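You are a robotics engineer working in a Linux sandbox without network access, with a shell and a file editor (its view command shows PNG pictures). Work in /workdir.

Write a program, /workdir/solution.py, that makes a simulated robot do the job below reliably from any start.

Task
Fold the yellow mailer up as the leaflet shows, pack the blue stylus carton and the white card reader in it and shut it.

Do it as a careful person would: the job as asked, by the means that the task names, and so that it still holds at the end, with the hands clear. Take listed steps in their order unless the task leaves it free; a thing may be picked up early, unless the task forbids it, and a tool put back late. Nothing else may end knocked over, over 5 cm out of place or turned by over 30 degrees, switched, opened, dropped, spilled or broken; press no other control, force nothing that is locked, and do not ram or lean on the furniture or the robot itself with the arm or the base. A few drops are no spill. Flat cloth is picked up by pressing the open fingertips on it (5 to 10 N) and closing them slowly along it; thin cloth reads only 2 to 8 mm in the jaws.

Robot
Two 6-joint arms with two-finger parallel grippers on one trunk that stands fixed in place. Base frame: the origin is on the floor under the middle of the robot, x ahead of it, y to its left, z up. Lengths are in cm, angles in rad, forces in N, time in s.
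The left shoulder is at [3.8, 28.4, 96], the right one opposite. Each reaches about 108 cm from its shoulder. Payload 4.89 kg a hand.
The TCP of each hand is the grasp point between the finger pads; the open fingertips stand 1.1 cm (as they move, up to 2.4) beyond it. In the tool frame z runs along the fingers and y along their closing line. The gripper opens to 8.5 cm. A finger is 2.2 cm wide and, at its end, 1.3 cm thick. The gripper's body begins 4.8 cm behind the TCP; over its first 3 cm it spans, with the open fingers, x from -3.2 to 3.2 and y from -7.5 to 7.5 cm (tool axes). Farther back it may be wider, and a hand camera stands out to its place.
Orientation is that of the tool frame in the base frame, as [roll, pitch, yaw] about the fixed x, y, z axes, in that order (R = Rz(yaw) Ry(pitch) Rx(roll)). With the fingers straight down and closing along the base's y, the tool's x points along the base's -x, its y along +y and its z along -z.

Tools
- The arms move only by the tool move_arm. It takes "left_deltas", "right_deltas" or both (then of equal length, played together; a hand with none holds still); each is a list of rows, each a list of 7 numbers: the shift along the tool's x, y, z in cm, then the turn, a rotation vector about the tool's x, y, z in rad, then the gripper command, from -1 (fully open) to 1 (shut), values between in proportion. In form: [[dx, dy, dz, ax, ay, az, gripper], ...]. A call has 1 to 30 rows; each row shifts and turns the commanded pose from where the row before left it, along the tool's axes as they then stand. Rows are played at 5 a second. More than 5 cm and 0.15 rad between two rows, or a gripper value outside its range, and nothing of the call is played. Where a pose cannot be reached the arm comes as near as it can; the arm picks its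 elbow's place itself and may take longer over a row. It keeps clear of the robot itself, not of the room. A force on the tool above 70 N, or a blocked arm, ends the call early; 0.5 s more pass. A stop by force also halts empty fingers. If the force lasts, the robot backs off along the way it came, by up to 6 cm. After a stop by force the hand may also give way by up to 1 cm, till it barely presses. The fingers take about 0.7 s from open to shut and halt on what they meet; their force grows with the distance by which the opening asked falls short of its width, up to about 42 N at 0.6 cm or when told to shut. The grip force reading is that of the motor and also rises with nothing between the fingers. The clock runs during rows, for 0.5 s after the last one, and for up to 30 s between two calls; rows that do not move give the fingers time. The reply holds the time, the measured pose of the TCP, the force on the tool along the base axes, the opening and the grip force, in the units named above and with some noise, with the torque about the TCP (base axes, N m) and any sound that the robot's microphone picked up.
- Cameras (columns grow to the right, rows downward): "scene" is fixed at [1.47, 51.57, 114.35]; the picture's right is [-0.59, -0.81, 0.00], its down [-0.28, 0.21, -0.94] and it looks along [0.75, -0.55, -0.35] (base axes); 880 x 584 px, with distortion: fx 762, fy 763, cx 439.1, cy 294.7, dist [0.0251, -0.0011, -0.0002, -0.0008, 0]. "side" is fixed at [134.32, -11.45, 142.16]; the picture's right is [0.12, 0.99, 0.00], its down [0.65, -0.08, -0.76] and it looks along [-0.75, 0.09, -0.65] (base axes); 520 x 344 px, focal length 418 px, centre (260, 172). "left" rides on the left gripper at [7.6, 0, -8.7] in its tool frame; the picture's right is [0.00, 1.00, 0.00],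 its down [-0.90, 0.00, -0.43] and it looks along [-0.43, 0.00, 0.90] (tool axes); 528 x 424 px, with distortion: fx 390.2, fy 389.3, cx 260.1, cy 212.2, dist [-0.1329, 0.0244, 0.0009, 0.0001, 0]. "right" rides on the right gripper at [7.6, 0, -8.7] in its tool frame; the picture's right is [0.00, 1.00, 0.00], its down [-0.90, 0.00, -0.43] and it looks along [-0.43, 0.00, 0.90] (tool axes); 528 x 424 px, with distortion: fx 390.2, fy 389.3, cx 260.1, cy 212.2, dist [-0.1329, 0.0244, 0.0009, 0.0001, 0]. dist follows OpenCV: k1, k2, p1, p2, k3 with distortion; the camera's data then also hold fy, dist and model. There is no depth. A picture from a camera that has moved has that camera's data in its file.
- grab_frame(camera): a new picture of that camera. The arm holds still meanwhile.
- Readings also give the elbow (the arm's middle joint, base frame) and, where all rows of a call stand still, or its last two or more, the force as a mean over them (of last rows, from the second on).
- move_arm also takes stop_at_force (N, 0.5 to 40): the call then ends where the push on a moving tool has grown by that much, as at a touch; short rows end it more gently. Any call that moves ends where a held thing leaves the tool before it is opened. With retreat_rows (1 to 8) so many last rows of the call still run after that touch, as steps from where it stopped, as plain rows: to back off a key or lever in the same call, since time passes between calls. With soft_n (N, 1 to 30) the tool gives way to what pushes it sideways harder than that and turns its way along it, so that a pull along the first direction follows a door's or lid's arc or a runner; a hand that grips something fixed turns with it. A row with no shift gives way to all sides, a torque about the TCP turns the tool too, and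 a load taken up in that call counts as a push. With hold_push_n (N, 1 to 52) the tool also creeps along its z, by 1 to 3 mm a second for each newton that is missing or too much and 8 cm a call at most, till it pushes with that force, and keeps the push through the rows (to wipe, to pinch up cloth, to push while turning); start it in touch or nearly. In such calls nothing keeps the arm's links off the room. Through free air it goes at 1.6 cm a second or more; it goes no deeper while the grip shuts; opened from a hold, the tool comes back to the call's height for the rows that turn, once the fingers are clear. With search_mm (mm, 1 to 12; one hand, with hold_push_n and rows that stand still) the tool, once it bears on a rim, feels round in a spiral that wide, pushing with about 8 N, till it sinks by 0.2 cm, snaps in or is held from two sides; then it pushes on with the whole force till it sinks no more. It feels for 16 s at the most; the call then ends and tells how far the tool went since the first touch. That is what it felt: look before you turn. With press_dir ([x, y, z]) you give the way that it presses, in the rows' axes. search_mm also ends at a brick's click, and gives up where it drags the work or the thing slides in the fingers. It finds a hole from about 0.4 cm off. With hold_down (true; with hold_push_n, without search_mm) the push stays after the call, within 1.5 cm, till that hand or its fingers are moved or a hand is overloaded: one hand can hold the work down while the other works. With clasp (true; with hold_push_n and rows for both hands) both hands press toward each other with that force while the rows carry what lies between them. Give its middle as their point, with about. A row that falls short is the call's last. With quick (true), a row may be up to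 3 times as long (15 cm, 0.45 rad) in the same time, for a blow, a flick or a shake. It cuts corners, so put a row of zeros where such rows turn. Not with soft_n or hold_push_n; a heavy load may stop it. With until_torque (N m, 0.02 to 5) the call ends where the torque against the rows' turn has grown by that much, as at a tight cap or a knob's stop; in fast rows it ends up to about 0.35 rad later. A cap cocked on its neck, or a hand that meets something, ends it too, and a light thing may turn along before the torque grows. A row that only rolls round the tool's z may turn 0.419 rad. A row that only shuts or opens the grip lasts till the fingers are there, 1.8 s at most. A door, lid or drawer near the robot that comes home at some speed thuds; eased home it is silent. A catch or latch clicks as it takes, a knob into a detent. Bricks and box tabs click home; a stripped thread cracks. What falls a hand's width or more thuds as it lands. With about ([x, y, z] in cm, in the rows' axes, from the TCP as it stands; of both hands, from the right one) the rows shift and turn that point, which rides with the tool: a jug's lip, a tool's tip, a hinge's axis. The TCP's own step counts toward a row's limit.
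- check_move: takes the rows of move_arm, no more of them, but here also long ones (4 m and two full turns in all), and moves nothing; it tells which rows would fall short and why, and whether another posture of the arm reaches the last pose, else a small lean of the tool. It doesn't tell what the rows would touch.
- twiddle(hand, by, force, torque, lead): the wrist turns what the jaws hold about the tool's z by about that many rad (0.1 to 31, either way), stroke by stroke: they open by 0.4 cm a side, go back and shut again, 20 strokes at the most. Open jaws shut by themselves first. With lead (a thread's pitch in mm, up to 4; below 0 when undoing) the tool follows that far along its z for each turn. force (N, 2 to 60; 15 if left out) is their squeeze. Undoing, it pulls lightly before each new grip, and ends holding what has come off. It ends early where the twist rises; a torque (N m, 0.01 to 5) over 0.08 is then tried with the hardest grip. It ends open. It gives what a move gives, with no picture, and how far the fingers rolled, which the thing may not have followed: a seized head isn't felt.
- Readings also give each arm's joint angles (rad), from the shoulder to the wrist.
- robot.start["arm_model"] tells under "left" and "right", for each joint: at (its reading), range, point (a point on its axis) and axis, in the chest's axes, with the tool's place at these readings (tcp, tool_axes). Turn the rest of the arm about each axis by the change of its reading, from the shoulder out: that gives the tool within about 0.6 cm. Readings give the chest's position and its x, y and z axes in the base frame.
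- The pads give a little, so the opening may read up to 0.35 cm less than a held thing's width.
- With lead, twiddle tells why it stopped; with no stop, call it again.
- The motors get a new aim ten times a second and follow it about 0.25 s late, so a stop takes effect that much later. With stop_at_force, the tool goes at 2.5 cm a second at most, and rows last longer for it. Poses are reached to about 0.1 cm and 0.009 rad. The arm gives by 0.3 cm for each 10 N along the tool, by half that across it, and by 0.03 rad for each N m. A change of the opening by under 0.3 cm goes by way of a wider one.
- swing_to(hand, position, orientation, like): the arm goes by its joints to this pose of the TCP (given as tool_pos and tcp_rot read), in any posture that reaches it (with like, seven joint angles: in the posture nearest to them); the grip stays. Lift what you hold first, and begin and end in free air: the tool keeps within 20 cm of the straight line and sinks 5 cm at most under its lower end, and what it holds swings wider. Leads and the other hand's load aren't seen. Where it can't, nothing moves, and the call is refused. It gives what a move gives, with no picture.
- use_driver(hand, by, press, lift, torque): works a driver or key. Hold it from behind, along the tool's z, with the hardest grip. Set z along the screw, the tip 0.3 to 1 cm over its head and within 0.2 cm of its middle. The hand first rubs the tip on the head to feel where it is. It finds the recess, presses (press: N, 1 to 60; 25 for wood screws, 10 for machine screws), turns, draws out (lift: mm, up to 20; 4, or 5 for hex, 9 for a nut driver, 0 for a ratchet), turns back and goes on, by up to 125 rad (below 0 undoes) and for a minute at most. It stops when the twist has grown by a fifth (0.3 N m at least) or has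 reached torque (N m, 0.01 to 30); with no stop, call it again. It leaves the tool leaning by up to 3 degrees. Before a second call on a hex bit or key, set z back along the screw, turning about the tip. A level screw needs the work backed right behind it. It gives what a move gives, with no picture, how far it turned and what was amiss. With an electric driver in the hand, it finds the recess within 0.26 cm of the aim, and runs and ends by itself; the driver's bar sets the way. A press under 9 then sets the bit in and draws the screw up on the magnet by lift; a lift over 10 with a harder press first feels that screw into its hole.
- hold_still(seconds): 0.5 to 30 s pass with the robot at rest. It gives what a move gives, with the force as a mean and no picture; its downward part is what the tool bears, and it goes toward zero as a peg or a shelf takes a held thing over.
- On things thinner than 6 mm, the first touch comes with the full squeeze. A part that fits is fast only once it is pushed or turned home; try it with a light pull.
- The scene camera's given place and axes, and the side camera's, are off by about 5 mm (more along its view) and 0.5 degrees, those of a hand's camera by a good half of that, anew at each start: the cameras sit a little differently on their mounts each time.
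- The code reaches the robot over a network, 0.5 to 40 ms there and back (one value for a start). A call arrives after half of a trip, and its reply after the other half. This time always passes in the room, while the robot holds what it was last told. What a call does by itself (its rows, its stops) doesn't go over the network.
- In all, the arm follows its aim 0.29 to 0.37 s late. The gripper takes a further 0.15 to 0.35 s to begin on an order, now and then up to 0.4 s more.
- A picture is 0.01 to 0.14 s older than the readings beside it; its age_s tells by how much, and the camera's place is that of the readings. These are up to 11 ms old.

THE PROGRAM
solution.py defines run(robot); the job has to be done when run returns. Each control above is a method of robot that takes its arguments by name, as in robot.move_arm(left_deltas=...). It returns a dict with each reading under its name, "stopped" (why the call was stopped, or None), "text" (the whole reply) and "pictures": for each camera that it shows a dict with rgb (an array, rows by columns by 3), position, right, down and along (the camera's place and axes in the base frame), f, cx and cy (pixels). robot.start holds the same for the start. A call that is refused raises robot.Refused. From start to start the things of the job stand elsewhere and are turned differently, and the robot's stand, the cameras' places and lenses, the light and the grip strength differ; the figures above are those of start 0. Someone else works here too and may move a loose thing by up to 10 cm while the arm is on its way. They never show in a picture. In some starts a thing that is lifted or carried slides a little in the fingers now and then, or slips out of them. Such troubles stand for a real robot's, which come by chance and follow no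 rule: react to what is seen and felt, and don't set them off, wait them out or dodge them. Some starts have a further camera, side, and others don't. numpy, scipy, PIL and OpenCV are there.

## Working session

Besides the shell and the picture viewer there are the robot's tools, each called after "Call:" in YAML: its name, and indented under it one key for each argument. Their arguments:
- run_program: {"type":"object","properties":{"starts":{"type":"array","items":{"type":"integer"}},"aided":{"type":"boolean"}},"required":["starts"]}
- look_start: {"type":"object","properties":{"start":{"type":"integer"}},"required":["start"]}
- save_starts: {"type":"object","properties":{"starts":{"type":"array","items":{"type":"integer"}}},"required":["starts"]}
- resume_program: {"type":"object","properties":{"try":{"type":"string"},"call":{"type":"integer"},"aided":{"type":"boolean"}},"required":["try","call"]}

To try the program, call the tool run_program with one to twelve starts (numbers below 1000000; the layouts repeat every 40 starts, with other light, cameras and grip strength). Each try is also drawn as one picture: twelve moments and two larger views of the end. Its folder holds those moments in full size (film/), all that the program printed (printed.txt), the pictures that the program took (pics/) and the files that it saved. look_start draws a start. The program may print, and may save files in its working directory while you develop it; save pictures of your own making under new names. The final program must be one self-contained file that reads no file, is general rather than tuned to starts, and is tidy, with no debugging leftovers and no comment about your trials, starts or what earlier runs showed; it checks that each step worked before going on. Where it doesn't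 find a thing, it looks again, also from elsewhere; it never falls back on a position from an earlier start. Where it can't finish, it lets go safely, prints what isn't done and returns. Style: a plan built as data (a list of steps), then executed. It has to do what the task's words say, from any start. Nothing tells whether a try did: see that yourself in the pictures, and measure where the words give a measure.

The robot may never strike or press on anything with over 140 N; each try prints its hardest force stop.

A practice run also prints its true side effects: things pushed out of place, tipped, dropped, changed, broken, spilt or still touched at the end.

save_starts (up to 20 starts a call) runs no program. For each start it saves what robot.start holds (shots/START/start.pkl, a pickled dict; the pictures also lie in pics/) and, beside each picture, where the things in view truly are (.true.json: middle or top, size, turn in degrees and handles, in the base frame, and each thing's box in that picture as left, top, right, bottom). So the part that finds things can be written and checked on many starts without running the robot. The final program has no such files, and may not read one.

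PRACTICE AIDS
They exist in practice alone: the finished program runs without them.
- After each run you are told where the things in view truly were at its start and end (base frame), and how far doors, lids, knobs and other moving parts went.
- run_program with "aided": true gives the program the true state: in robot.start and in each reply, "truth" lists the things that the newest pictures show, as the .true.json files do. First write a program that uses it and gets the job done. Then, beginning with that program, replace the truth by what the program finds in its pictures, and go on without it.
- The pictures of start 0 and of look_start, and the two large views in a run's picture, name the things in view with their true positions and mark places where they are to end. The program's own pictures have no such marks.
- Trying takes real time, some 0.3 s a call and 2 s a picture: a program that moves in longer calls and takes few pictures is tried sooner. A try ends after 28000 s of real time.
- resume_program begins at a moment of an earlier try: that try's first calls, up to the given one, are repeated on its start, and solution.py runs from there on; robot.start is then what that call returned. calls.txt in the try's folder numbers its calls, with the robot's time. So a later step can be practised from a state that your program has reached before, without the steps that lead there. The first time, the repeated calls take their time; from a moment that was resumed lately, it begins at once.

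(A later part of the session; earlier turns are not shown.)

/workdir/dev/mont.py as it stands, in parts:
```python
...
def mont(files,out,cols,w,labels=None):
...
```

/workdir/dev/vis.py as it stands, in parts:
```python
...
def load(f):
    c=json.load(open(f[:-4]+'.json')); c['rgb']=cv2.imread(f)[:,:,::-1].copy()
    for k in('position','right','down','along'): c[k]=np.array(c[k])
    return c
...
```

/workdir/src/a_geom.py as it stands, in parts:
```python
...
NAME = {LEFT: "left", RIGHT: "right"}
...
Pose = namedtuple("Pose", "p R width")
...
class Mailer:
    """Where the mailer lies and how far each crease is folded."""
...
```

```bash
cd /workdir; sed -n 1,370p src/d_job.py
```

```text
# ---------------------------------------------------------------- working at the mailer

REST = {side: viewing(vec(0, 2, 2), lean(10, -8, 55, side), 46.5) for side in NAME}
RIGHT_ARM_BASE = vec(6, -42)
EASY_REACH = 89
LIFTED = 20  # a flap folded this far has room for a finger under it


class Station:
    """The robot at the table: what it knows of the mailer, and moves in the mailer's frame."""

    def __init__(self, robot):
        self.rig = Rig(robot)
        self.eyes = Eyes(self.rig)
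        self.corner = None  # the table's corner nearest to the robot
        self.bench = None  # the blank as it should lie for the work
        self.mailer = None
        self.places = {}
        self.working = ()  # the creases that the present step bends

    def fold(self, name):
        return self.mailer.folds[name]

    def aim(self, side):
        return self.mailer.to_own(self.rig.aim[side])

    def in_base(self, side, path):
        return {side: [self.mailer.to_base(pose) for pose in path]}

    def travel(self, side, *path, speed=FAST):
        self.rig.travel(self.in_base(side, path), speed)

    def stroke(self, side, path, speed=SLOW):
        stopped = self.rig.play(self.in_base(side, path), speed)
        if stopped:
            raise Failed(stopped)

    def ease(self, side, *path):
        """Moves where nothing should be, ready to stop at a touch."""
        if self.rig.feel(self.in_base(side, path), 10):
            raise Failed("something is in the way")

    def rest(self, *sides):
        paths = {}
        for side in sides:
            aim, goal = self.rig.aim[side], self.bench.to_base(REST[side])
            if norm(aim.p - goal.p) > 0.5:
                paths[side] = [shifted(aim, Z * max(0, self.bench.origin[2] + 14 - aim.p[2])), goal]
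        if paths:
            self.rig.travel(paths)

    def look(self, *sides):
        self.rest(*sides)
        self.mailer = self.eyes.refit([self.eyes.view(side) for side in sides], self.mailer,
                                      self.working)

    def land(self, side, pose, force):
        """Sets a hand down from just above pose and lets it go on pressing."""
        self.ease(side, shifted(pose, 0.8 * Z))
        self.stroke(side, [shifted(pose, -0.25 * Z)], 2 * CREEP)
        self.keep_down(side, force)

    def keep_down(self, side, force):
        self.rig.push_down(side, force, hold_down=True)
        self.rig.adopt(side)

    def confirm_hold(self, side):
        """Looks with the free hand whether the mailer still lay where the other one took it."""
        before = self.mailer
        self.look(-side)
        if norm(self.mailer.origin - before.origin) > 1 or abs(self.mailer.yaw - before.yaw) > 5:
            raise Failed("the mailer has moved")

    def hold(self, side, point, R, width=OPEN):
        """Holds the blank down with both fingertips of a hand."""
        pose = holding(point, R, width)
        self.travel(side, shifted(pose, 14 * Z), shifted(pose, (5 if self.fold("front") > 9 else 2) * Z))
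        self.land(side, pose, 35)
        self.confirm_hold(side)

    def let_go(self, side):
        """Takes the weight off a hand that presses down."""
        self.stroke(side, [shifted(self.aim(side), 4.5 * Z)] * 3, BRISK)
        self.rig.adopt(side)


def holding(point, R, width):
    """The pose with the lower fingertip corner on the flat card."""
    rise = abs(R[2, 0]) * PAD_WIDTH / 2 + abs(R[2, 1]) * (width / 2 + PAD_THICK)
    return tips_at(vec(*point, CARD + rise), R, width)


def above_table(pose):
    lowest = (pose.p + pose.R[:, 2] * tip_reach(0))[2] - tip_extent(pose.R, Z)
    return shifted(pose, pose.R[:, 2] * max(0, 0.15 - lowest) / pose.R[2, 2])


class Job(Station):
    """The steps of the job. Each starts from what was last seen, so that it can be repeated."""

    # ------------------------------------------------------------ laying out

    def survey(self):
        """Looks over the table from high up for its corner, the blank and the things."""
        for shift in (0, 10, -6):
            self.rig.travel({side: [shifted(self.rig.aim[side], 5 * Z),
                                    viewing(vec(62 + shift, 4 - 19 * side, 74),
                                            turn(Z, -90) @ lean(0, 14), 56)] for side in NAME})
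            seen = self.eyes.survey([self.eyes.view(side) for side in NAME])
            if seen:
                self.corner, self.mailer, self.places = seen
                self.bench = Mailer((*(self.corner + (19.5, 0.5)), self.mailer.origin[2]), -90)
                return
        raise Failed("the blank is not to be seen")

    def lies_square(self):
        return (norm(self.mailer.origin - self.bench.origin) < 1.5
                and abs(wrap(self.mailer.yaw - self.bench.yaw)) < 4)

    def next_slide(self, mailer):
        """The blank's poses on the next leg to the bench: first across, then turning."""
        middle = vec(0, 6, 0)
        start, end = (m.origin + m.R @ middle for m in (mailer, self.bench))
        swing = np.clip(wrap(self.bench.yaw - mailer.yaw), -65, 65) * (norm(end - start) < 5)
        return [Mailer(start + share * (end - start) - turn(Z, mailer.yaw + share * swing) @ middle,
                       mailer.yaw + share * swing) for share in np.linspace(0, 1.2, 13)]

    def slide(self, poses):
        """Slides the blank along these poses under one fingertip of each hand."""
        halfway = poses[len(poses) // 2].R
        pairs = [((11.5, 0), (-11.5, 0)), ((11, 8), (-11, -2)), ((6.5, 14), (-7, -7)),
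                 ((0, 16), (0, -7.5)), ((-6.5, 14), (7, -7)), ((-11, 8), (11, -2))]
        pair = max(pairs + [pair[::-1] for pair in pairs],
                   key=lambda pair: halfway[1, :2] @ unit(np.subtract(*pair)))
        tips = {side: tips_at(vec(*point, CARD), halfway.T @ turn(Z, -90) @ UPRIGHT)
                for side, point in zip((LEFT, RIGHT), pair)}

        def paths(*stages):
            return {side: [mailer.to_base(shifted(tips[side], height * Z)) for mailer, height in stages]
                    for side in NAME}

        self.rig.travel(paths((poses[0], 12), (poses[0], 2.5)))
        if not self.rig.feel(paths((poses[0], -1.5)), 5):
            raise Failed("the table is not where it was seen")
        level = np.mean([poses[0].to_own(self.rig.pose(side)).p[2] - tips[side].p[2] for side in NAME])
        self.rig.play(paths(*((mailer, level - 0.5) for mailer in poses[:1] + poses + poses[-1:])), 1.2)
        self.rig.travel(paths((poses[-1], 3)), BRISK)

    def lay_square(self):
        for _ in range(8):
            if self.lies_square():
                return
            self.make_room(np.vstack([m.footprint() for m in self.next_slide(self.mailer)[::2]]), 1.5)
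            self.slide(self.next_slide(self.mailer))
            self.look(LEFT, RIGHT)

    def clear_bench(self):
        self.make_room(self.mailer.footprint(), 6)

    def calibrate(self):
        """Feels the table's height and learns from the flat blank how the cameras sit."""
        views, levels = [], []
        self.rest(LEFT, RIGHT)
        for side in NAME:
            views.append(self.eyes.view(side))
            for twist, distance in ((100, 32), (10, 25), (-80, 32)):
                self.travel(side, viewing(vec(8 * side, 6, 0), lean(0, 5, twist, side), distance))
                views.append(self.eyes.view(side))
            tips = tips_at((2 * side, 2, 0), UPRIGHT)
            self.travel(side, shifted(tips, 10 * Z), shifted(tips, 2.5 * Z))
            if not self.rig.feel(self.in_base(side, [shifted(tips, -1.5 * Z)]), 4, 0.3):
                raise Failed("the table is not where it was seen")
            levels.append(self.rig.pose(side).p[2] - tip_reach(0) - CARD)
            self.rest(side)
        self.bench.origin[2] = self.mailer.origin[2] = np.mean(levels)
        self.mailer = self.eyes.calibrate(views, self.mailer)

    # ------------------------------------------------------------ front and back wall

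    def at_edge(self, name, angle, along, R, press, depth=0.0):
        """The pose with the side of the fingertips against a flap's free edge."""
        edge, out = self.mailer.refolded({name: angle}).edge(name, along)
        outward = R[:, 0] * np.sign(R[:, 0] @ vec(*PANELS[name].out, 0))
        return tips_at(edge - press * out + depth * R[:, 2] + outward * PAD_WIDTH / 2, R)

    def on_face(self, folds, name, radius, along, R):
        return tips_on(*self.mailer.refolded(folds).spot(name, radius, along), R)

    def pry(self, side, name, along, R, top):
        """Lifts a flat flap by the friction of a fingertip that presses against its edge."""
        if self.fold(name) >= LIFTED:
            return
        start = 0 if self.fold(name) < 9 else self.fold(name) - 5

        def at(angle, press):
            return self.at_edge(name, angle, along, R, press)

        self.travel(side, shifted(at(start, -1), 9 * Z), shifted(at(start, -1), 2.5 * Z))
        self.travel(side, at(start, -1), speed=SLOW)
        self.stroke(side, [at(start, 0.7)] * 3, 0.3)
        arc = [*(start + vec(1.5, 3, 5, 7.5)), *span(start + 10, top, 4), top]
        self.stroke(side, [at(a, ramp(a - start, (0, 10), (0.7, 0.95))) for a in arc]
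                    + [at(top, -0.8), at(top, -3)])
        self.look(side)
        if self.fold(name) < LIFTED:
            raise Failed("the flap did not come up")

    def overfold(self, side, at, start, times):
        """Bends a wall far past upright, so that it springs back to about upright."""
        for _ in range(times):
            self.stroke(side, [at(a) for a in span(start, 130, 6)], 1.2)
            self.stroke(side, [at(a) for a in (*span(130, 162, 5), 162, 162)])
            self.stroke(side, [at(a) for a in span(162, 76, 8)], BRISK)
            start = 76

    def raise_front(self):
        def hooking(angle):
            return above_table(self.at_edge("front", angle, 3.2, lean(0, -30),
                                            ramp(angle, (45, 60), (0.25, 0)), 1.4))

        def pushing(angle):
            R = lean(ramp(angle, (90, 150), (0, 8)), ramp(angle, (140, 170), (-30, -18)))
            return self.on_face({"front": angle}, "front", 4.3, 3.2, R)

        self.hold(LEFT, (-1, 2.8), lean(0, 25))
        self.pry(RIGHT, "front", 3.2, lean(), 75)
        start = min(self.fold("front"), 55)
        before = shifted(hooking(start), -1.8 * Y)
        self.travel(RIGHT, shifted(before, 8 * Z), shifted(before, 4 * Z))
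        self.travel(RIGHT, before, speed=BRISK)
        self.stroke(RIGHT, [hooking(a) for a in span(start, 58, 4)])
        self.overfold(RIGHT, pushing, 62, 2)
        self.rest(RIGHT)
        self.let_go(LEFT)

    def swing_back_up(self, back_hold):
        """Takes the tuck flap between the fingers and swings lid and back wall up by it."""
        R, gap, depth = lean(0, 0, 90, LEFT), 5.5, 2.3

        def hooking(angle):
            edge, out = self.mailer.refolded({"tuck": angle}).edge("tuck", 2)
            return tips_at(edge - out * ramp(angle, (60, 85), (0.25, 0)) - depth * Z - Y * gap / 2, R, gap)

        def pinching(angle):
            mailer = self.mailer.refolded({"back": angle, "lid": 0, "tuck": max(0, 86 - angle)})
            point, normal = mailer.spot("tuck", PANELS["tuck"].length - depth + 0.2, 2)
            return tips_at(point - normal * CARD / 2, mailer.placing("tuck")[0] @ turn(X, -90) @ R)

        self.hold(RIGHT, (0.5, 0.5), lean(30, 0, 90), 4)
        self.pry(LEFT, "tuck", 0, lean(), 75)
        start = self.fold("tuck")
        before = shifted(hooking(start), 1.1 * Y)
        self.travel(LEFT, shifted(before, 12 * Z), shifted(before, 5 * Z))
        self.travel(LEFT, before, speed=BRISK)
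        self.stroke(LEFT, [hooking(a) for a in span(start, 86, 4)])
        self.stroke(LEFT, [between(hooking(86), pinching(0), min(1, s)) for s in span(0.3, 1.7, 0.25)])
        self.let_go(RIGHT)
        self.travel(RIGHT, shifted(back_hold, 3 * Z), shifted(back_hold, 1.5 * Z))
        self.land(RIGHT, back_hold, 35)
        self.stroke(LEFT, [pinching(a) for a in (*span(0, 130, 4), 130, *span(130, 72, 6))], 1.7)
        self.stroke(LEFT, [opened(pinching(72), 5)] * 5)
        self.travel(LEFT, shifted(self.aim(LEFT), 6 * Z), shifted(self.aim(LEFT), vec(-18, -6, 8)))
        self.look(LEFT)
        if self.fold("back") < 45:
            raise Failed("the back wall did not come up")

    def raise_back(self):
        def pushing(angle):
            R = lean(ramp(angle, (70, 110), (22, 10)),
                     ramp(angle, (55, 90, 110, 140, 165), (28, 20, 15, 0, -5)), 0, LEFT)
            return self.on_face({"back": angle}, "back", ramp(angle, (70, 110, 130), (15, 7, 4.5)), 0, R)

        back_hold = (14.2, 1), lean(40, 0, 90), 6
        if self.fold("back") < 45:
            self.swing_back_up(holding(*back_hold))
        else:
            self.hold(RIGHT, *back_hold)
        start = min(self.fold("back"), 80) - 10
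        self.travel(LEFT, shifted(pushing(start), vec(-18, -3, 6)), shifted(pushing(start), -14 * X), pushing(start))
        self.overfold(LEFT, pushing, start, 3)
        self.travel(LEFT, shifted(pushing(72), 0.5 * Y), shifted(pushing(72), vec(-18, 0.5, 3)))
        self.rest(LEFT)
        self.let_go(RIGHT)

    # ------------------------------------------------------------ ears and side walls

    def straddle(self, side):
        self.hold(side, (10.5 * side, -0.8), lean(0, -10))

    def turn_ear(self, name):
        end, side = name

        def pushing(angle):
            if end == "back ear":
                R = lean(ramp(angle, (-10, 30, 70), (42, 31, 17)), ramp(angle, (-50, 0, 30, 70), (12, 3, -9, -21)),
                         ramp(angle, (10, 90), (80, 0)), side)
            else:
                R = lean(ramp(angle, (60, 140), (20, 0)),
                         ramp(angle, (-50, 0, 60, 140), (-15, -20, -15, -8)), 0, side)
            height = ramp(angle, (20, 85), (1.9, 2.8))
            return self.on_face({name: angle}, name, 3.4, height if end == "back ear" else -height, R)

        start = self.fold(name) - 20
        self.travel(side, drawn_back(pushing(start), 9), pushing(start))
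        self.rig.feel(self.in_base(side, [pushing(a) for a in (*span(start, 160, 7), 160)]), 12, 1.0)
        self.stroke(side, [pushing(a) for a in span(160, 70, 10)], BRISK)
        self.travel(side, shifted(drawn_back(pushing(70), 9), side * X))

    def turn_ears(self, side):
        self.straddle(-side)
        for name in (("front ear", side), ("back ear", side)):
            if self.fold(name) < 72:
                self.turn_ear(name)
        self.rest(side)
        self.let_go(-side)

    def set_upright(self, side):
        """Pushes front and back wall back to upright; turning the ears makes them sag."""
        def front(angle):
            return self.on_face({"front": angle}, "front", 4.3, 3 * side, lean(10, -30, 0, side))

        def back(angle):
            R = lean(10, ramp(angle, (60, 100), (32, 10)), 0, side)
            return self.on_face({"back": angle}, "back", 14.5, 3 * side, R)

        self.travel(side, shifted(front(55), 10 * Z), front(55))
        self.stroke(side, [front(a) for a in (*span(55, 97, 6), 97, 70)])
        self.travel(side, shifted(front(70), vec(4 * side, 0, 9)), shifted(back(90), vec(20 * side, 0, 3)),
                    shifted(back(60), 16 * side * X), back(60))
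        self.stroke(side, [back(a) for a in (*span(60, 100, 3), 100, 74)], BRISK)
        self.travel(side, shifted(back(74), vec(19 * side, 0, 3)))

    def roll(self, side):
        """Raises a side wall over the ears and bends its inner half down into the tray."""
        outer, top, inner = side_wall(side)

        def folds(rise, curl):
            first = ramp(curl, (30, 130, 180), (0, 20, 90))
            return {outer: rise, top: first, inner: curl - first}

        def curl_at(rise):
            return ramp(rise, (50, 88), (58, 70))

        def lifting(rise):
            R = lean(ramp(rise, (0, 30), (35, 28)), 0, ramp(rise, (30, 68), (90, 0)), side)
            return above_table(self.on_face(folds(rise, curl_at(rise)), inner, ramp(rise, (25, 72), (1.7, 3.3)),
                                            ramp(rise, (30, 70), (-2.4, 0)), R))

        def bending(rise, curl, spare):
            point = self.mailer.refolded(folds(rise, curl)).spot(inner, 3.6)[0]
            R = lean(min(28, 0.6 * (180 - curl)), 0, 0, side)
            across = unit(side * X - R[:, 2] * (R[:, 2] @ (side * X)))
            width = (8.97 + spare - side * point[0]) / abs(across[0]) * ramp(rise, (72, 80), (0, 1))
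            return tips_at(point + across * width / 2, R, width)

        self.pry(side, inner, -2.4, lean(0, 0, 90, side), 70)
        before = shifted(lifting(0), 5 * side * X)
        self.travel(side, shifted(before, 10 * Z), shifted(before, 4 * Z))
        self.travel(side, before, speed=BRISK)
        self.stroke(side, [lifting(a) for a in span(0, 72, 4)], 0.8)
        path = [bending(a, curl_at(a), ramp(a, (80, 88), (2, 0.8))) for a in span(74, 88, 2)]
        path += [bending(ramp(c, (70, 100), (88, 90)), c, ramp(c, (85, 105), (0.8, 0)))
                 for c in (*span(74, 180, 4), 180, 180)]
        self.stroke(side, path, 0.5)

    def lock(self, side):
        """With the fingers astride the rolled wall, presses its tab home with the palm."""
        def astride(height, width):
```

```bash
cd /workdir; sed -n 370,730p src/d_job.py; cat dev/vis.py dev/mont.py dev/lay.py dev/res.py
```

```text
        def astride(height, width):
            return opened(tips_at((8.5 * side, 2.6, height), lean(0, -40, 0, side), 1.0), width)

        self.stroke(side, [opened(self.aim(side), 1.25)] * 2 + [astride(2.6, 1.25), astride(1.9, 1.25)]
                    + [astride(1.9, 0.85)] * 4, 1.0)
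        for width, force in ((0.85, 20), (0.85, 30), (0.85, 42), (0, 30), (1.4, 40), (0.85, 42)):
            self.rig.push_down(side, force, width, rows=8)
            if self.rig.heard("click"):
                break
        self.rig.adopt(side)
        self.stroke(side, [opened(shifted(self.aim(side), height * Z), width) for height, width
                           in ((0.5, 1.5), (1.5, 1.5), (2, 1.5), (2, 3), (2, 3))])
        self.travel(side, shifted(self.aim(side), vec(0, -3, 6)), speed=BRISK)

    def roll_first_side(self, side):
        self.straddle(-side)
        self.set_upright(side)
        self.look(side)
        self.roll(side)
        self.lock(side)
        self.rest(side)
        self.let_go(-side)

    def roll_second_side(self, side):
        grip = tips_at((-8.5 * side, -2, 3), lean(0, -10, 0, -side))
        self.travel(-side, opened(drawn_back(grip, 11), 3), opened(drawn_back(grip, 4.5), 3))
        self.ease(-side, opened(grip, 3))
        self.stroke(-side, [grip] * 5)
        self.keep_down(-side, 20)
        self.confirm_hold(-side)
        self.roll(side)
        self.lock(side)
        self.rest(side)
        self.stroke(-side, [opened(self.aim(-side), 3)] * 4)
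        self.travel(-side, drawn_back(self.aim(-side), 7), speed=BRISK)

    # ------------------------------------------------------------ the things

    def reaching(self, point, lean_from):
        """An orientation for the right hand at point, leaning out as far as the reach needs."""
        out = point[:2] - RIGHT_ARM_BASE
        heading = np.degrees(np.arctan2(out[1], out[0]))
        return turn(Z, heading - 90) @ lean(0, -ramp(norm(out), (lean_from, 106), (0, 2.2 * (106 - lean_from))))

    def find(self, item):
        """Looks at a thing from close by; where it is not, looks over the table for it."""
        for _ in range(3):
            middle = self.places[item].middle
            view = viewing(middle, self.reaching(middle, 94), 34)
            self.rig.travel({RIGHT: [view]})
            place = self.eyes.find(item, [self.eyes.view(RIGHT)], self.mailer, self.places[item])
            if place:
                self.places[item] = place
                if norm(place.middle - middle) < 4:
                    return place
        raise Failed(f"the {item.name} is not to be seen")

    def handy(self, middle, spare=0.0):
        """Whether the right hand can take a thing from here, clear of the upright lid."""
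        wing = self.bench.origin + self.bench.R @ vec(12.5, 6, 0)
        return (norm(middle[:2] - RIGHT_ARM_BASE) < EASY_REACH - spare
                and norm(middle[:2] - wing[:2]) > 21 + spare)

    def way_aside(self, item, keep_off, room):
        """Shifts that take a thing, round what is in its way, to a free and handy place."""
        middle, shape = self.places[item].middle, footprint(item, self.places[item])
        other = cKDTree(next(footprint(other, self.places[other]) for other in ITEMS if other != item))
        mailer, keep_off = cKDTree(self.mailer.footprint()), cKDTree(keep_off)

        def gaps(shift):
            """To the other thing, the mailer, the table's edge and the limit of reach."""
            moved = shape + shift
            return vec(other.query(moved)[0].min(), mailer.query(moved)[0].min(),
                       ((moved - self.corner) @ unit(vec(1, 1))).min() - 1.5,
                       105 - norm(middle[:2] + shift - RIGHT_ARM_BASE))

        def drawback(shift):
            lack = (max(0, 5 - other.query(shape + shift)[0].min())
                    + max(0, room + 1.5 - keep_off.query(shape + shift)[0].min())
                    + max(0, middle[1] + shift[1] - self.corner[1] + 8))
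            return 10 * lack + 40 * (not self.handy(middle[:2] + shift, 2))

        least = np.minimum(2, gaps((0, 0)) - 0.2)
        frontier, ways = [(0.0, [(0, 0)])], {}
        while frontier and frontier[0][0] < 45:
            length, way = heapq.heappop(frontier)
            if way[-1] not in ways and (gaps(way[-1]) >= least).all():
                ways[way[-1]] = length + drawback(way[-1]), way
                for step in itertools.product((-2, 0, 2), repeat=2):
                    heapq.heappush(frontier, (length + norm(step), way + [tuple(np.add(way[-1], step))]))
        return [vec(*shift, 0) for shift in min(ways.values())[1]]

    def draw_aside(self, item, keep_off, room):
        """Draws a thing over the table under a fingertip."""
        top = self.places[item].middle
        way = self.way_aside(item, keep_off, room)
        farthest = max((top + shift for shift in way), key=lambda point: norm(point[:2] - RIGHT_ARM_BASE))
        touch = tips_on(top, Z, self.reaching(farthest, 88))
        self.rig.travel({RIGHT: [drawn_back(touch, 10), shifted(touch, 2.5 * Z)]})
        if not self.rig.feel({RIGHT: [shifted(touch, -1.0 * Z)]}, 3):
            raise Failed(f"the {item.name} has moved")
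        pressed = touch._replace(p=vec(*touch.p[:2], self.rig.pose(RIGHT).p[2] - 0.4))
        self.rig.play({RIGHT: [shifted(pressed, shift) for shift in way[:1] + way + way[-1:]]}, 1.0)
        self.rig.travel({RIGHT: [shifted(touch, way[-1] + height * Z) for height in (2, 12)]})
        self.places[item] = self.places[item]._replace(middle=top + way[-1])
        self.find(item)

    def crowding(self, keep_off, room):
        tree = cKDTree(keep_off)
        return [item for item in ITEMS if tree.query(footprint(item, self.places[item]))[0].min() < room]

    def make_room(self, keep_off, room):
        for item in self.crowding(keep_off, room):
            self.rest(LEFT)
            self.find(item)
            self.draw_aside(item, np.vstack([keep_off, self.bench.footprint()]), max(room, 5))
            self.look(LEFT, RIGHT)

    def bench_is_clear(self):
        return not self.crowding(self.mailer.footprint(), 3.5)

    def pick_up(self, item, across, back, grip):
        """Takes a thing from the table, with the fingertips grip above it."""
        if not self.handy(self.find(item).middle):
            self.draw_aside(item, self.mailer.footprint(), 6)
        place = self.places[item]
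        if not self.handy(place.middle, -2):
            raise Failed(f"the {item.name} is out of reach")
        width = item.size[0 if across else 1]
        R = turn(Z, wrap(place.yaw + 90 * across, 180) - 90) @ lean(0, back)
        pose = opened(tips_at(place.middle + (grip - item.size[2]) * Z, R, width), min(OPEN, width + 3))
        self.rig.travel({RIGHT: [shifted(pose, 12 * Z), shifted(pose, 3.5 * Z)]})
        if self.rig.feel({RIGHT: [pose]}, 6):
            raise Failed(f"the {item.name} has moved")
        self.rig.play({RIGHT: [opened(pose, 0)] * 6}, SLOW)
        self.rig.adopt(RIGHT)
        self.rig.travel({RIGHT: [shifted(self.rig.aim[RIGHT], 4 * Z)]}, BRISK)
        self.check_grip(item, width)
        return width

    def check_grip(self, item, width):
        if abs(self.rig.pose(RIGHT).width - width + 0.1) > 0.5:
            raise Failed(f"the {item.name} is not in the fingers")

    def put_in(self, item, width, v, R, height):
        """Carries a thing over the tray and lets it go with the fingertips at this height."""
        self.look(LEFT)
        goal = opened(tips_at((0, v, CARD + height), R, width), 0)
        self.travel(RIGHT, shifted(goal, vec(22, -4, 9)), shifted(goal, vec(0, -3, 9)), speed=3)
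        self.check_grip(item, width)
        self.eyes.in_hand(item, [self.eyes.view(side) for side in NAME])
        self.travel(RIGHT, shifted(goal, vec(0, -0.5, 6.5)), speed=BRISK)
        self.rig.feel(self.in_base(RIGHT, [shifted(goal, 1.2 * Z), goal, goal]), 5)
        loose = opened(self.aim(RIGHT), width + 0.6)
        self.stroke(RIGHT, [loose] * 4)
        self.travel(RIGHT, shifted(loose, vec(0, -0.3, 7)), shifted(loose, vec(0, -3, 12)), speed=BRISK)
        self.places[item] = Place(self.mailer.origin + self.mailer.R @ vec(0, v, CARD + item.size[2]),
                                  self.mailer.yaw)

    def inspect(self, item):
        self.travel(RIGHT, viewing(vec(0, -0.5, 2), lean(0, 12), 36))
        self.places[item] = self.eyes.find(item, [self.eyes.view(RIGHT)], self.mailer, self.places[item])

    def pack_carton(self):
        def pushing(v, height):
            return tips_at((0, v + 1.05, height), lean(0, -17), 5)

        self.put_in(CARTON, self.pick_up(CARTON, False, 0, 0.8), -0.8, lean(0, 0, 90), 1.6)
        self.inspect(CARTON)
        self.travel(RIGHT, pushing(-1, 12), pushing(1.8, 6), pushing(1.8, 1), speed=BRISK)
        self.stroke(RIGHT, [pushing(0.3, 1)] * 2, 0.4)
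        self.travel(RIGHT, pushing(1, 1), pushing(-1, 12), speed=BRISK)
        self.inspect(CARTON)

    def pack_reader(self):
        self.put_in(READER, self.pick_up(READER, True, -17, 0.7), 2.5, lean(0, -17), 0.8)
        self.inspect(READER)

    def packed(self, item):
        u, v, z = self.mailer.R.T @ (self.places[item].middle - self.mailer.origin)
        return abs(u) < 3 and abs(v) < 4 and z < 2.6

    # ------------------------------------------------------------ the lid

    def astride_lid(self, side, u, height, behind, width, out):
        """Fingers astride the upright lid from the side, the rear one this far behind it."""
        point, normal = self.mailer.spot("lid", height, side * u)
        R = self.mailer.placing("lid")[0] @ turn(X, -90) @ lean(out, 0, 90, side)
        return tips_at(point + normal * (behind - width / 2), R, width)

    def fold_tuck(self, side):
        def pushing(angle):
            return self.on_face({"tuck": angle}, "tuck", 3.4, 1.5 * side,
                                lean(10, ramp(angle, (80, 130), (0, -12)), 90, side))

        start = min(self.fold("tuck") - 22, 30)
        self.travel(side, shifted(pushing(start), vec(14 * side, 0, 6)), shifted(pushing(start), 4 * Z),
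                    pushing(start))
        self.stroke(side, [pushing(a) for a in (*span(start, 138, 8), 138)])
        self.stroke(side, [pushing(a) for a in span(138, 48, 15)] + [shifted(pushing(48), 3 * Z)], BRISK)
        self.travel(side, shifted(pushing(48), vec(14 * side, 0, 4)))

    def fold_wing(self, side):
        """Turns a wing in with a fingertip, then squeezes it toward the lid to set the crease."""
        name = ("wing", side)

        def pushing(angle):
            return self.on_face({name: angle}, name, 3.4, 5.0, lean(45, 0, 90, side))

        def astride(u, behind, width):
            return self.astride_lid(side, u, 3.7, behind, width, 48)

        start = self.fold(name) - 20
        self.travel(side, shifted(pushing(start), vec(9 * side, 0, 9)), shifted(pushing(start), 4 * side * X),
                    pushing(start))
        self.stroke(side, [pushing(a) for a in span(start, 130, 8)])
        self.stroke(side, [shifted(pushing(130), 6 * side * X), astride(12.5, 0.9, 4)], BRISK)
        self.stroke(side, [astride(5.2, 0.9, 4)])
        self.stroke(side, [astride(5.2, 0, 1.3)] * 5 + [astride(5.2, 0, 6.2)] * 3, 0.35)
        self.travel(side, astride(5.2, 0.8, 7), astride(15, 0.8, 7), speed=BRISK)
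        self.travel(side, shifted(astride(17, 0.8, 7), 6 * Z))

    def fold_tuck_and_wing(self, side):
        def astride(u, width):
            return self.astride_lid(-side, u, 1.9, (width - CARD) / 2, width, 70)

        self.travel(-side, shifted(astride(20, 4), 8 * Z), astride(15, 4))
        self.travel(-side, astride(6.5, 4), speed=BRISK)
        self.stroke(-side, [astride(6.5, 0)] * 5)
        self.confirm_hold(-side)
        if self.fold("tuck") < 58:
            self.fold_tuck(side)
        if self.fold(("wing", side)) < 78:
            self.fold_wing(side)
        self.rest(side)
        self.stroke(-side, [astride(6.5, 4)] * 4)
        self.travel(-side, astride(16, 4), shifted(astride(18, 4), 4 * Z), speed=BRISK)

    def steady(self, side):
        """Holds the tray down by the outer rim of a side wall, clear of the lid."""
        pose = tips_at((9.4 * side, -0.3, 5.95), lean(17, 0, 90, side), 6.5)
        self.travel(side, shifted(pose, vec(6 * side, 0, 8)), shifted(pose, 2 * Z))
        self.land(side, pose, 30)
        self.confirm_hold(side)

    def unsteady(self, side):
        self.let_go(side)
        self.travel(side, shifted(self.aim(side), vec(6 * side, 0, 5)))

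    def fold_last_wing(self, side):
        self.steady(-side)
        self.fold_wing(side)
        self.rest(side)
        self.unsteady(-side)

    def shut(self, side):
        """One finger brings the lid down while the other guides the tuck flap in."""
        def closing(tilt):
            wall = ramp(tilt, (0, 20), (self.fold("back"), 90))
            mailer = self.mailer.refolded({"back": wall, "lid": tilt + 90 - wall,
                                           "tuck": ramp(tilt, (43, 57), (56, 112))})
            lid, tuck = mailer.spot("lid", 7.4, 1.5 * side)[0], mailer.spot("tuck", 2.9, 1.5 * side)[0]
            back = np.clip(np.degrees(np.arctan2(tuck[2] - lid[2], lid[1] - tuck[1])), -30, 10)
            width = min(8, norm(lid - tuck) + ramp(tilt, (32, 44, 67, 76), (3, 0, 0, 2.5)))
            return tips_at(lid + vec(0, -cos(back), sin(back)) * width / 2, lean(0, back, 90, side), width)

        self.steady(-side)
        start = min(self.fold("lid") + self.fold("back") - 100, 30)
        path = [closing(tilt) for tilt in (*span(start, 42, 5), *span(44, 58, 1.5), *span(60, 90, 3))]
        self.travel(side, shifted(path[0], vec(12 * side, 0, 7)), shifted(path[0], 6 * Z), path[0])
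        self.stroke(side, path, 0.5)
        self.stroke(side, [shifted(path[-1], -depth * Z) for depth in (0.3, 0.3, 0.7, 0.7, 0.7, -1)], 0.3)
        self.travel(side, shifted(path[-1], 8 * Z), speed=BRISK)
        self.rest(side)
        self.unsteady(-side)

    # ------------------------------------------------------------ after a mishap

    def withdraw(self):
        """Lets go and draws both hands back along their fingers."""
        for side in NAME:
            self.rig.adopt(side)
            pose = opened(self.rig.aim[side], min(OPEN, self.rig.pose(side).width + 1.5))
            if pose.p[2] < self.bench.origin[2] + 26:
                self.rig.play({side: [pose] * 4 + [drawn_back(pose, 9)]}, BRISK)


def side_wall(side):
    return ("outer", side), ("top", side), ("inner", side)


def ears(side):
    return ("front ear", side), ("back ear", side)


# ---------------------------------------------------------------- the plan

# A step is done when the creases under "least" are folded that far and its check, if any, holds.
# "bends" names the other creases that it may change.
Step = namedtuple("Step", "title action least bends check", defaults=({}, (), None))
WALLS = ("front", "back")
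TRIES = 4

PLAN = [
    Step("lay the blank square", Job.lay_square, check=Job.lies_square),
    Step("clear room around it", Job.clear_bench, check=Job.bench_is_clear),
    Step("take its measure", Job.calibrate, check=lambda job: job.eyes.calibrated),
    Step("raise the front wall", Job.raise_front, {"front": 81}, (ears(LEFT)[0], ears(RIGHT)[0])),
    Step("raise the back wall", Job.raise_back, {"back": 80}, ("lid", "tuck", ears(LEFT)[1], ears(RIGHT)[1])),
    Step("turn the right ears in", lambda job: job.turn_ears(RIGHT), dict.fromkeys(ears(RIGHT), 72), WALLS),
    Step("turn the left ears in", lambda job: job.turn_ears(LEFT), dict.fromkeys(ears(LEFT), 72), WALLS),
    Step("roll the left wall over its ears", lambda job: job.roll_first_side(LEFT),
         dict(zip(side_wall(LEFT), (80, 70, 70))), WALLS),
    Step("roll the right wall over its ears", lambda job: job.roll_second_side(RIGHT),
         dict(zip(side_wall(RIGHT), (80, 70, 70)))),
    Step("pack the stylus carton", Job.pack_carton, check=lambda job: job.packed(CARTON)),
    Step("pack the card reader", Job.pack_reader, check=lambda job: job.packed(READER)),
    Step("fold the tuck flap and the left wing", lambda job: job.fold_tuck_and_wing(LEFT),
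         {"tuck": 58, ("wing", LEFT): 78}),
    Step("fold the right wing", lambda job: job.fold_last_wing(RIGHT), {("wing", RIGHT): 78}),
    Step("shut the lid", lambda job: job.shut(RIGHT), {"lid": 84}, ("tuck",)),
]


def is_done(job, step):
    return (all(job.fold(name) >= angle for name, angle in step.least.items())
            and (step.check is None or step.check(job)))


def carry_out(job, step):
    """Does a step, looks at the outcome, and tries again until it is right."""
    job.working = (*step.least, *step.bends)
    for _ in range(TRIES):
        if is_done(job, step):
            return
        try:
            step.action(job)
        except Failed as mishap:
            print(f"{step.title}: {mishap}")
            job.withdraw()
        job.look(LEFT, RIGHT)
    if not is_done(job, step):
        raise Failed(f"still not right after {TRIES} tries")


def run(robot):
    job, todo = Job(robot), list(PLAN)
    try:
        job.survey()
        while todo:
            carry_out(job, todo[0])
            todo.pop(0)
        print("The mailer is folded, packed and shut.")
    except (Failed, robot.Refused) as mishap:
        print(f"Stopped: {mishap}. Not done: {'; '.join(step.title for step in todo)}.")
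import numpy as np,cv2,json
def load(f):
    c=json.load(open(f[:-4]+'.json')); c['rgb']=cv2.imread(f)[:,:,::-1].copy()
    for k in('position','right','down','along'): c[k]=np.array(c[k])
    return c
def project(c,P):
    q=(np.asarray(P)-c['position'])@np.column_stack([c['right'],c['down'],c['along']])
    z=q[...,2]; zz=np.where(z>0.1,z,0.1); x=q[...,0]/zz;y=q[...,1]/zz
    k1,k2,p1,p2,k3=c.get('dist',[0]*5); r=x*x+y*y
    s=1+r*(k1+r*(k2+r*k3))
    u=c['f']*(x*s+2*p1*x*y+p2*(r+2*x*x))+c['cx']; v=c.get('fy',c['f'])*(y*s+p1*(r+2*y*y)+2*p2*x*y)+c['cy']
    bad=(z<=0.1)|(r>1.6)
    return np.stack([np.where(bad,-1e4,u),np.where(bad,-1e4,v)],-1)
def ortho(c,o,u,v,ur,vr,s):
    a,b=np.meshgrid(np.arange(ur[0],ur[1],1/s),np.arange(vr[1],vr[0],-1/s))
    P=np.array(o)+a[...,None]*u+b[...,None]*v
    m=project(c,P).astype(np.float32)
    return cv2.remap(c['rgb'],m[...,0],m[...,1],cv2.INTER_CUBIC)
import sys,cv2,numpy as np
def mont(files,out,cols,w,labels=None):
    ims=[]
    for i,f in enumerate(files):
        im=cv2.imread(f) if isinstance(f,str) else f
        h=int(im.shape[0]*w/im.shape[1])
        im=cv2.resize(im,(w,h),interpolation=cv2.INTER_AREA)
        cv2.putText(im,labels[i] if labels else str(i),(4,16),0,0.55,(0,255,0),2)
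        ims.append(im)
    H=max(i.shape[0] for i in ims)
    ims=[np.pad(i,((0,H-i.shape[0]),(0,0),(0,0))) for i in ims]
    while len(ims)%cols: ims.append(ims[0]*0)
    cv2.imwrite(out,np.vstack([np.hstack(ims[i:i+cols]) for i in range(0,len(ims),cols)]))
if __name__=='__main__':
    fs=sys.argv[4:]
    mont(fs,sys.argv[1],int(sys.argv[2]),int(sys.argv[3]),[f.split('/')[-1][:-4] for f in fs])
import sys,json,glob,os; sys.path[:0]=['/workdir/src','/workdir/dev']
from a_geom import *
from vis import *
from mont import mont
def truth(s):
    T={}
    for f in glob.glob(f'/workdir/shots/{s}/pics/*.true.json'):
        for t in json.load(open(f))['things']: T[t['name']]=t
    return T
if __name__=='__main__':
  ims=[]
  for s in range(40):
    T=truth(s); f=f'/workdir/shots/{s}/pics/000_side.png'
    if not os.path.exists(f): f=f.replace('side','scene')
    im=ortho(load(f),(0,0,74),-Y,X,(-55,45),(30,125),2.4)[:,:,::-1].copy()
    im=np.clip(im*(110/max(30,np.median(im[110:170,100:160]))),0,255).astype(np.uint8)
    px=lambda p:(int((55-p[1])*2.4),int((125-p[0])*2.4))
    for x in range(40,125,20):
        for y in range(-40,55,20): cv2.circle(im,px((x,y)),1,(0,0,255),-1)
    ims.append(im)
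  mont(ims,'/workdir/pics/lay.png',8,240)

def resumed(robot,bench,trace=0):
    spy=Spy(robot); job=Job(spy); spy.grab_frame(camera='scene')
    for k in NAME: job.rig.picture(k)
    job.mailer=spy.mailer(); job.bench=Mailer((*bench,74),-90); job.corner=vec(*bench)-(19.5,.5); job.eyes.calibrated=True
    job.places={i:Place(vec(*spy.T[n]['centre'][:2],spy.T[n]['foot_top_z'][1]),spy.T[n]['yaw']) for i,n in((CARTON,'blue stylus carton'),(READER,'white card reader')) if n in spy.T}
    spy.show('resumed'); spy.grab_frame(camera='scene')
    if trace:
        plain=Station.stroke
        def stroke(s,side,path,speed=SLOW):
            for i in range(0,len(path),trace):
                plain(s,side,path[i:i+trace],speed)
                if len(path)>trace: spy.grab_frame(camera='scene')
                spy.show(f' s{i} F'+' '.join(str(np.round(s.mailer.R.T@s.rig.force(k))) for k in NAME)+f' w{s.rig.pose(side).width:.1f}')
        Station.stroke=stroke
    return job,spy
```

```bash
cd /workdir; cat > dev/data.py <<'EOF'
import sys,pickle,glob,os,json; sys.path[:0]=['/workdir/src','/workdir/dev']
from a_geom import *
from vis import load
from mont import mont
np.set_printoptions(precision=2,suppress=True,linewidth=190)
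TN={'front wall':'front','back wall':'back','lid':'lid','tuck flap':'tuck'}
for _s in NAME:
    for _a,_b in(('front ear',)*2,('back ear',)*2,('outer wall','outer'),('wall top','top'),('inner wall','inner'),('lid wing','wing')): TN[NAME[_s]+' '+_a]=(_b,_s)
def nm(n): return n if isinstance(n,str) else ''.join(w[0] if ' ' in n[0] else w for w in n[0].split())+'LR'[n[1]>0]
def true_mailer(T,old=None):
    t=T['yellow mailer']
    return Mailer([*t['centre'][:2],74.0],t['yaw'],(old.folds if old else {})|{v:T[k]['now'] for k,v in TN.items() if k in T})
def log(run): return pickle.load(open(f'/workdir/runs/{run}/log.pkl','rb'))
def pic(run,v): return f"/workdir/runs/{run}/pics/{v['n']:03d}_{NAME[v['side']]}.png"
def hands(v): return {s:Pose(np.array(h[:3]),np.array(h[3:12]).reshape(3,3),h[12]) for s,h in zip(NAME,v['hands'])}
EOF
python3 - <<'EOF'
import sys; sys.path.insert(0,'/workdir/dev')
from data import *
L=log('035_start7')
for i,e in enumerate(L): print(i,e['kind'],[(v['n'],v['side']) for v in e['views']],[nm(w) for w in e['working']],e['item'])
fs=[pic('035_start7',v) for e in L for v in e['views']]; lb=[f"{i}:{e['kind'][:3]} {v['n']}" for i,e in enumerate(L) for v in e['views']]
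print(len(fs))
mont(fs[:20],'pics/m1.png',5,390,lb[:20]); mont(fs[20:40],'pics/m2.png',5,390,lb[20:40]); mont(fs[40:],'pics/m3.png',5,390,lb[40:])
print(json.dumps(L[5]['T']['yellow mailer'])); print(json.dumps(L[5]['T']['front wall']))
EOF
nproc; python3 -c "import cv2,scipy,numpy;print(cv2.__version__,scipy.__version__,numpy.__version__)"
```

```text
0 survey [(2, -1), (3, 1)] [] None
1 refit [(10, -1), (11, 1)] [] None
2 refit [(17, -1), (18, 1)] [] None
3 refit [(19, -1), (20, 1)] [] None
4 calibrate [(21, -1), (23, -1), (25, -1), (27, -1), (31, 1), (33, 1), (35, 1), (37, 1)] [] None
5 refit [(41, -1), (42, 1)] [] None
6 refit [(47, 1)] ['front', 'feL', 'feR'] None
7 refit [(53, 1)] ['front', 'feL', 'feR'] None
8 refit [(56, -1), (57, 1)] ['front', 'feL', 'feR'] None
9 refit [(62, 1)] ['front', 'feL', 'feR'] None
10 refit [(68, 1)] ['front', 'feL', 'feR'] None
11 refit [(81, -1), (82, 1)] ['front', 'feL', 'feR'] None
12 refit [(87, -1)] ['back', 'lid', 'tuck', 'beL', 'beR'] None
13 refit [(93, -1)] ['back', 'lid', 'tuck', 'beL', 'beR'] None
14 refit [(107, -1)] ['back', 'lid', 'tuck', 'beL', 'beR'] None
15 refit [(123, -1), (124, 1)] ['back', 'lid', 'tuck', 'beL', 'beR'] None
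16 refit [(129, 1)] ['feR', 'beR', 'front', 'back'] None
17 refit [(143, -1), (144, 1)] ['feR', 'beR', 'front', 'back'] None
18 refit [(149, -1)] ['feL', 'beL', 'front', 'back'] None
19 refit [(164, -1), (165, 1)] ['feL', 'beL', 'front', 'back'] None
20 refit [(170, -1)] ['outerL', 'topL', 'innerL', 'front', 'back'] None
21 refit [(177, -1)] ['outerL', 'topL', 'innerL', 'front', 'back'] None
22 refit [(183, -1)] ['outerL', 'topL', 'innerL', 'front', 'back'] None
23 refit [(200, -1), (201, 1)] ['outerL', 'topL', 'innerL', 'front', 'back'] None
24 refit [(206, 1)] ['outerR', 'topR', 'innerR'] None
25 refit [(212, 1)] ['outerR', 'topR', 'innerR'] None
26 refit [(228, -1), (229, 1)] ['outerR', 'topR', 'innerR'] None
27 find [(231, 1)] [] stylus carton
28 find [(237, 1)] [] stylus carton
29 find [(239, 1)] [] stylus carton
30 refit [(242, -1), (243, 1)] [] None
31 find [(245, 1)] [] stylus carton
32 find [(251, 1)] [] stylus carton
33 refit [(256, -1)] [] None
34 hand [(258, -1), (259, 1)] [] stylus carton
35 find [(265, 1)] [] stylus carton
36 find [(270, 1)] [] stylus carton
37 refit [(272, -1), (273, 1)] [] None
38 find [(275, 1)] [] card reader
39 refit [(280, -1)] [] None
40 hand [(282, -1), (283, 1)] [] card reader
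41 find [(289, 1)] [] card reader
42 refit [(291, -1), (292, 1)] [] None
43 refit [(296, -1)] ['tuck', 'wingL'] None
44 refit [(312, -1), (313, 1)] ['tuck', 'wingL'] None
45 refit [(318, 1)] ['wingR'] None
46 refit [(330, -1), (331, 1)] ['wingR'] None
47 refit [(336, 1)] ['lid', 'tuck'] None
48 refit [(346, -1), (347, 1)] ['lid', 'tuck'] None
49 refit [(352, 1)] ['lid', 'tuck'] None
50 refit [(362, -1), (363, 1)] ['lid', 'tuck'] None
51 refit [(368, 1)] ['lid', 'tuck'] None
52 refit [(378, -1), (379, 1)] ['lid', 'tuck'] None
82
2
4.12.0 1.16.1 2.3.5[ WARN:0@0.692] global loadsave.cpp:275 findDecoder imread_('/workdir/runs/035_start7/pics/010_left.png'): can't open/read file: check file path/integrity
Traceback (most recent call last):
  File "<stdin>", line 7, in <module>
  File "/workdir/dev/mont.py", line 6, in mont
    h=int(im.shape[0]*w/im.shape[1])
          ^^^^^^^^
AttributeError: 'NoneType' object has no attribute 'shape'
```

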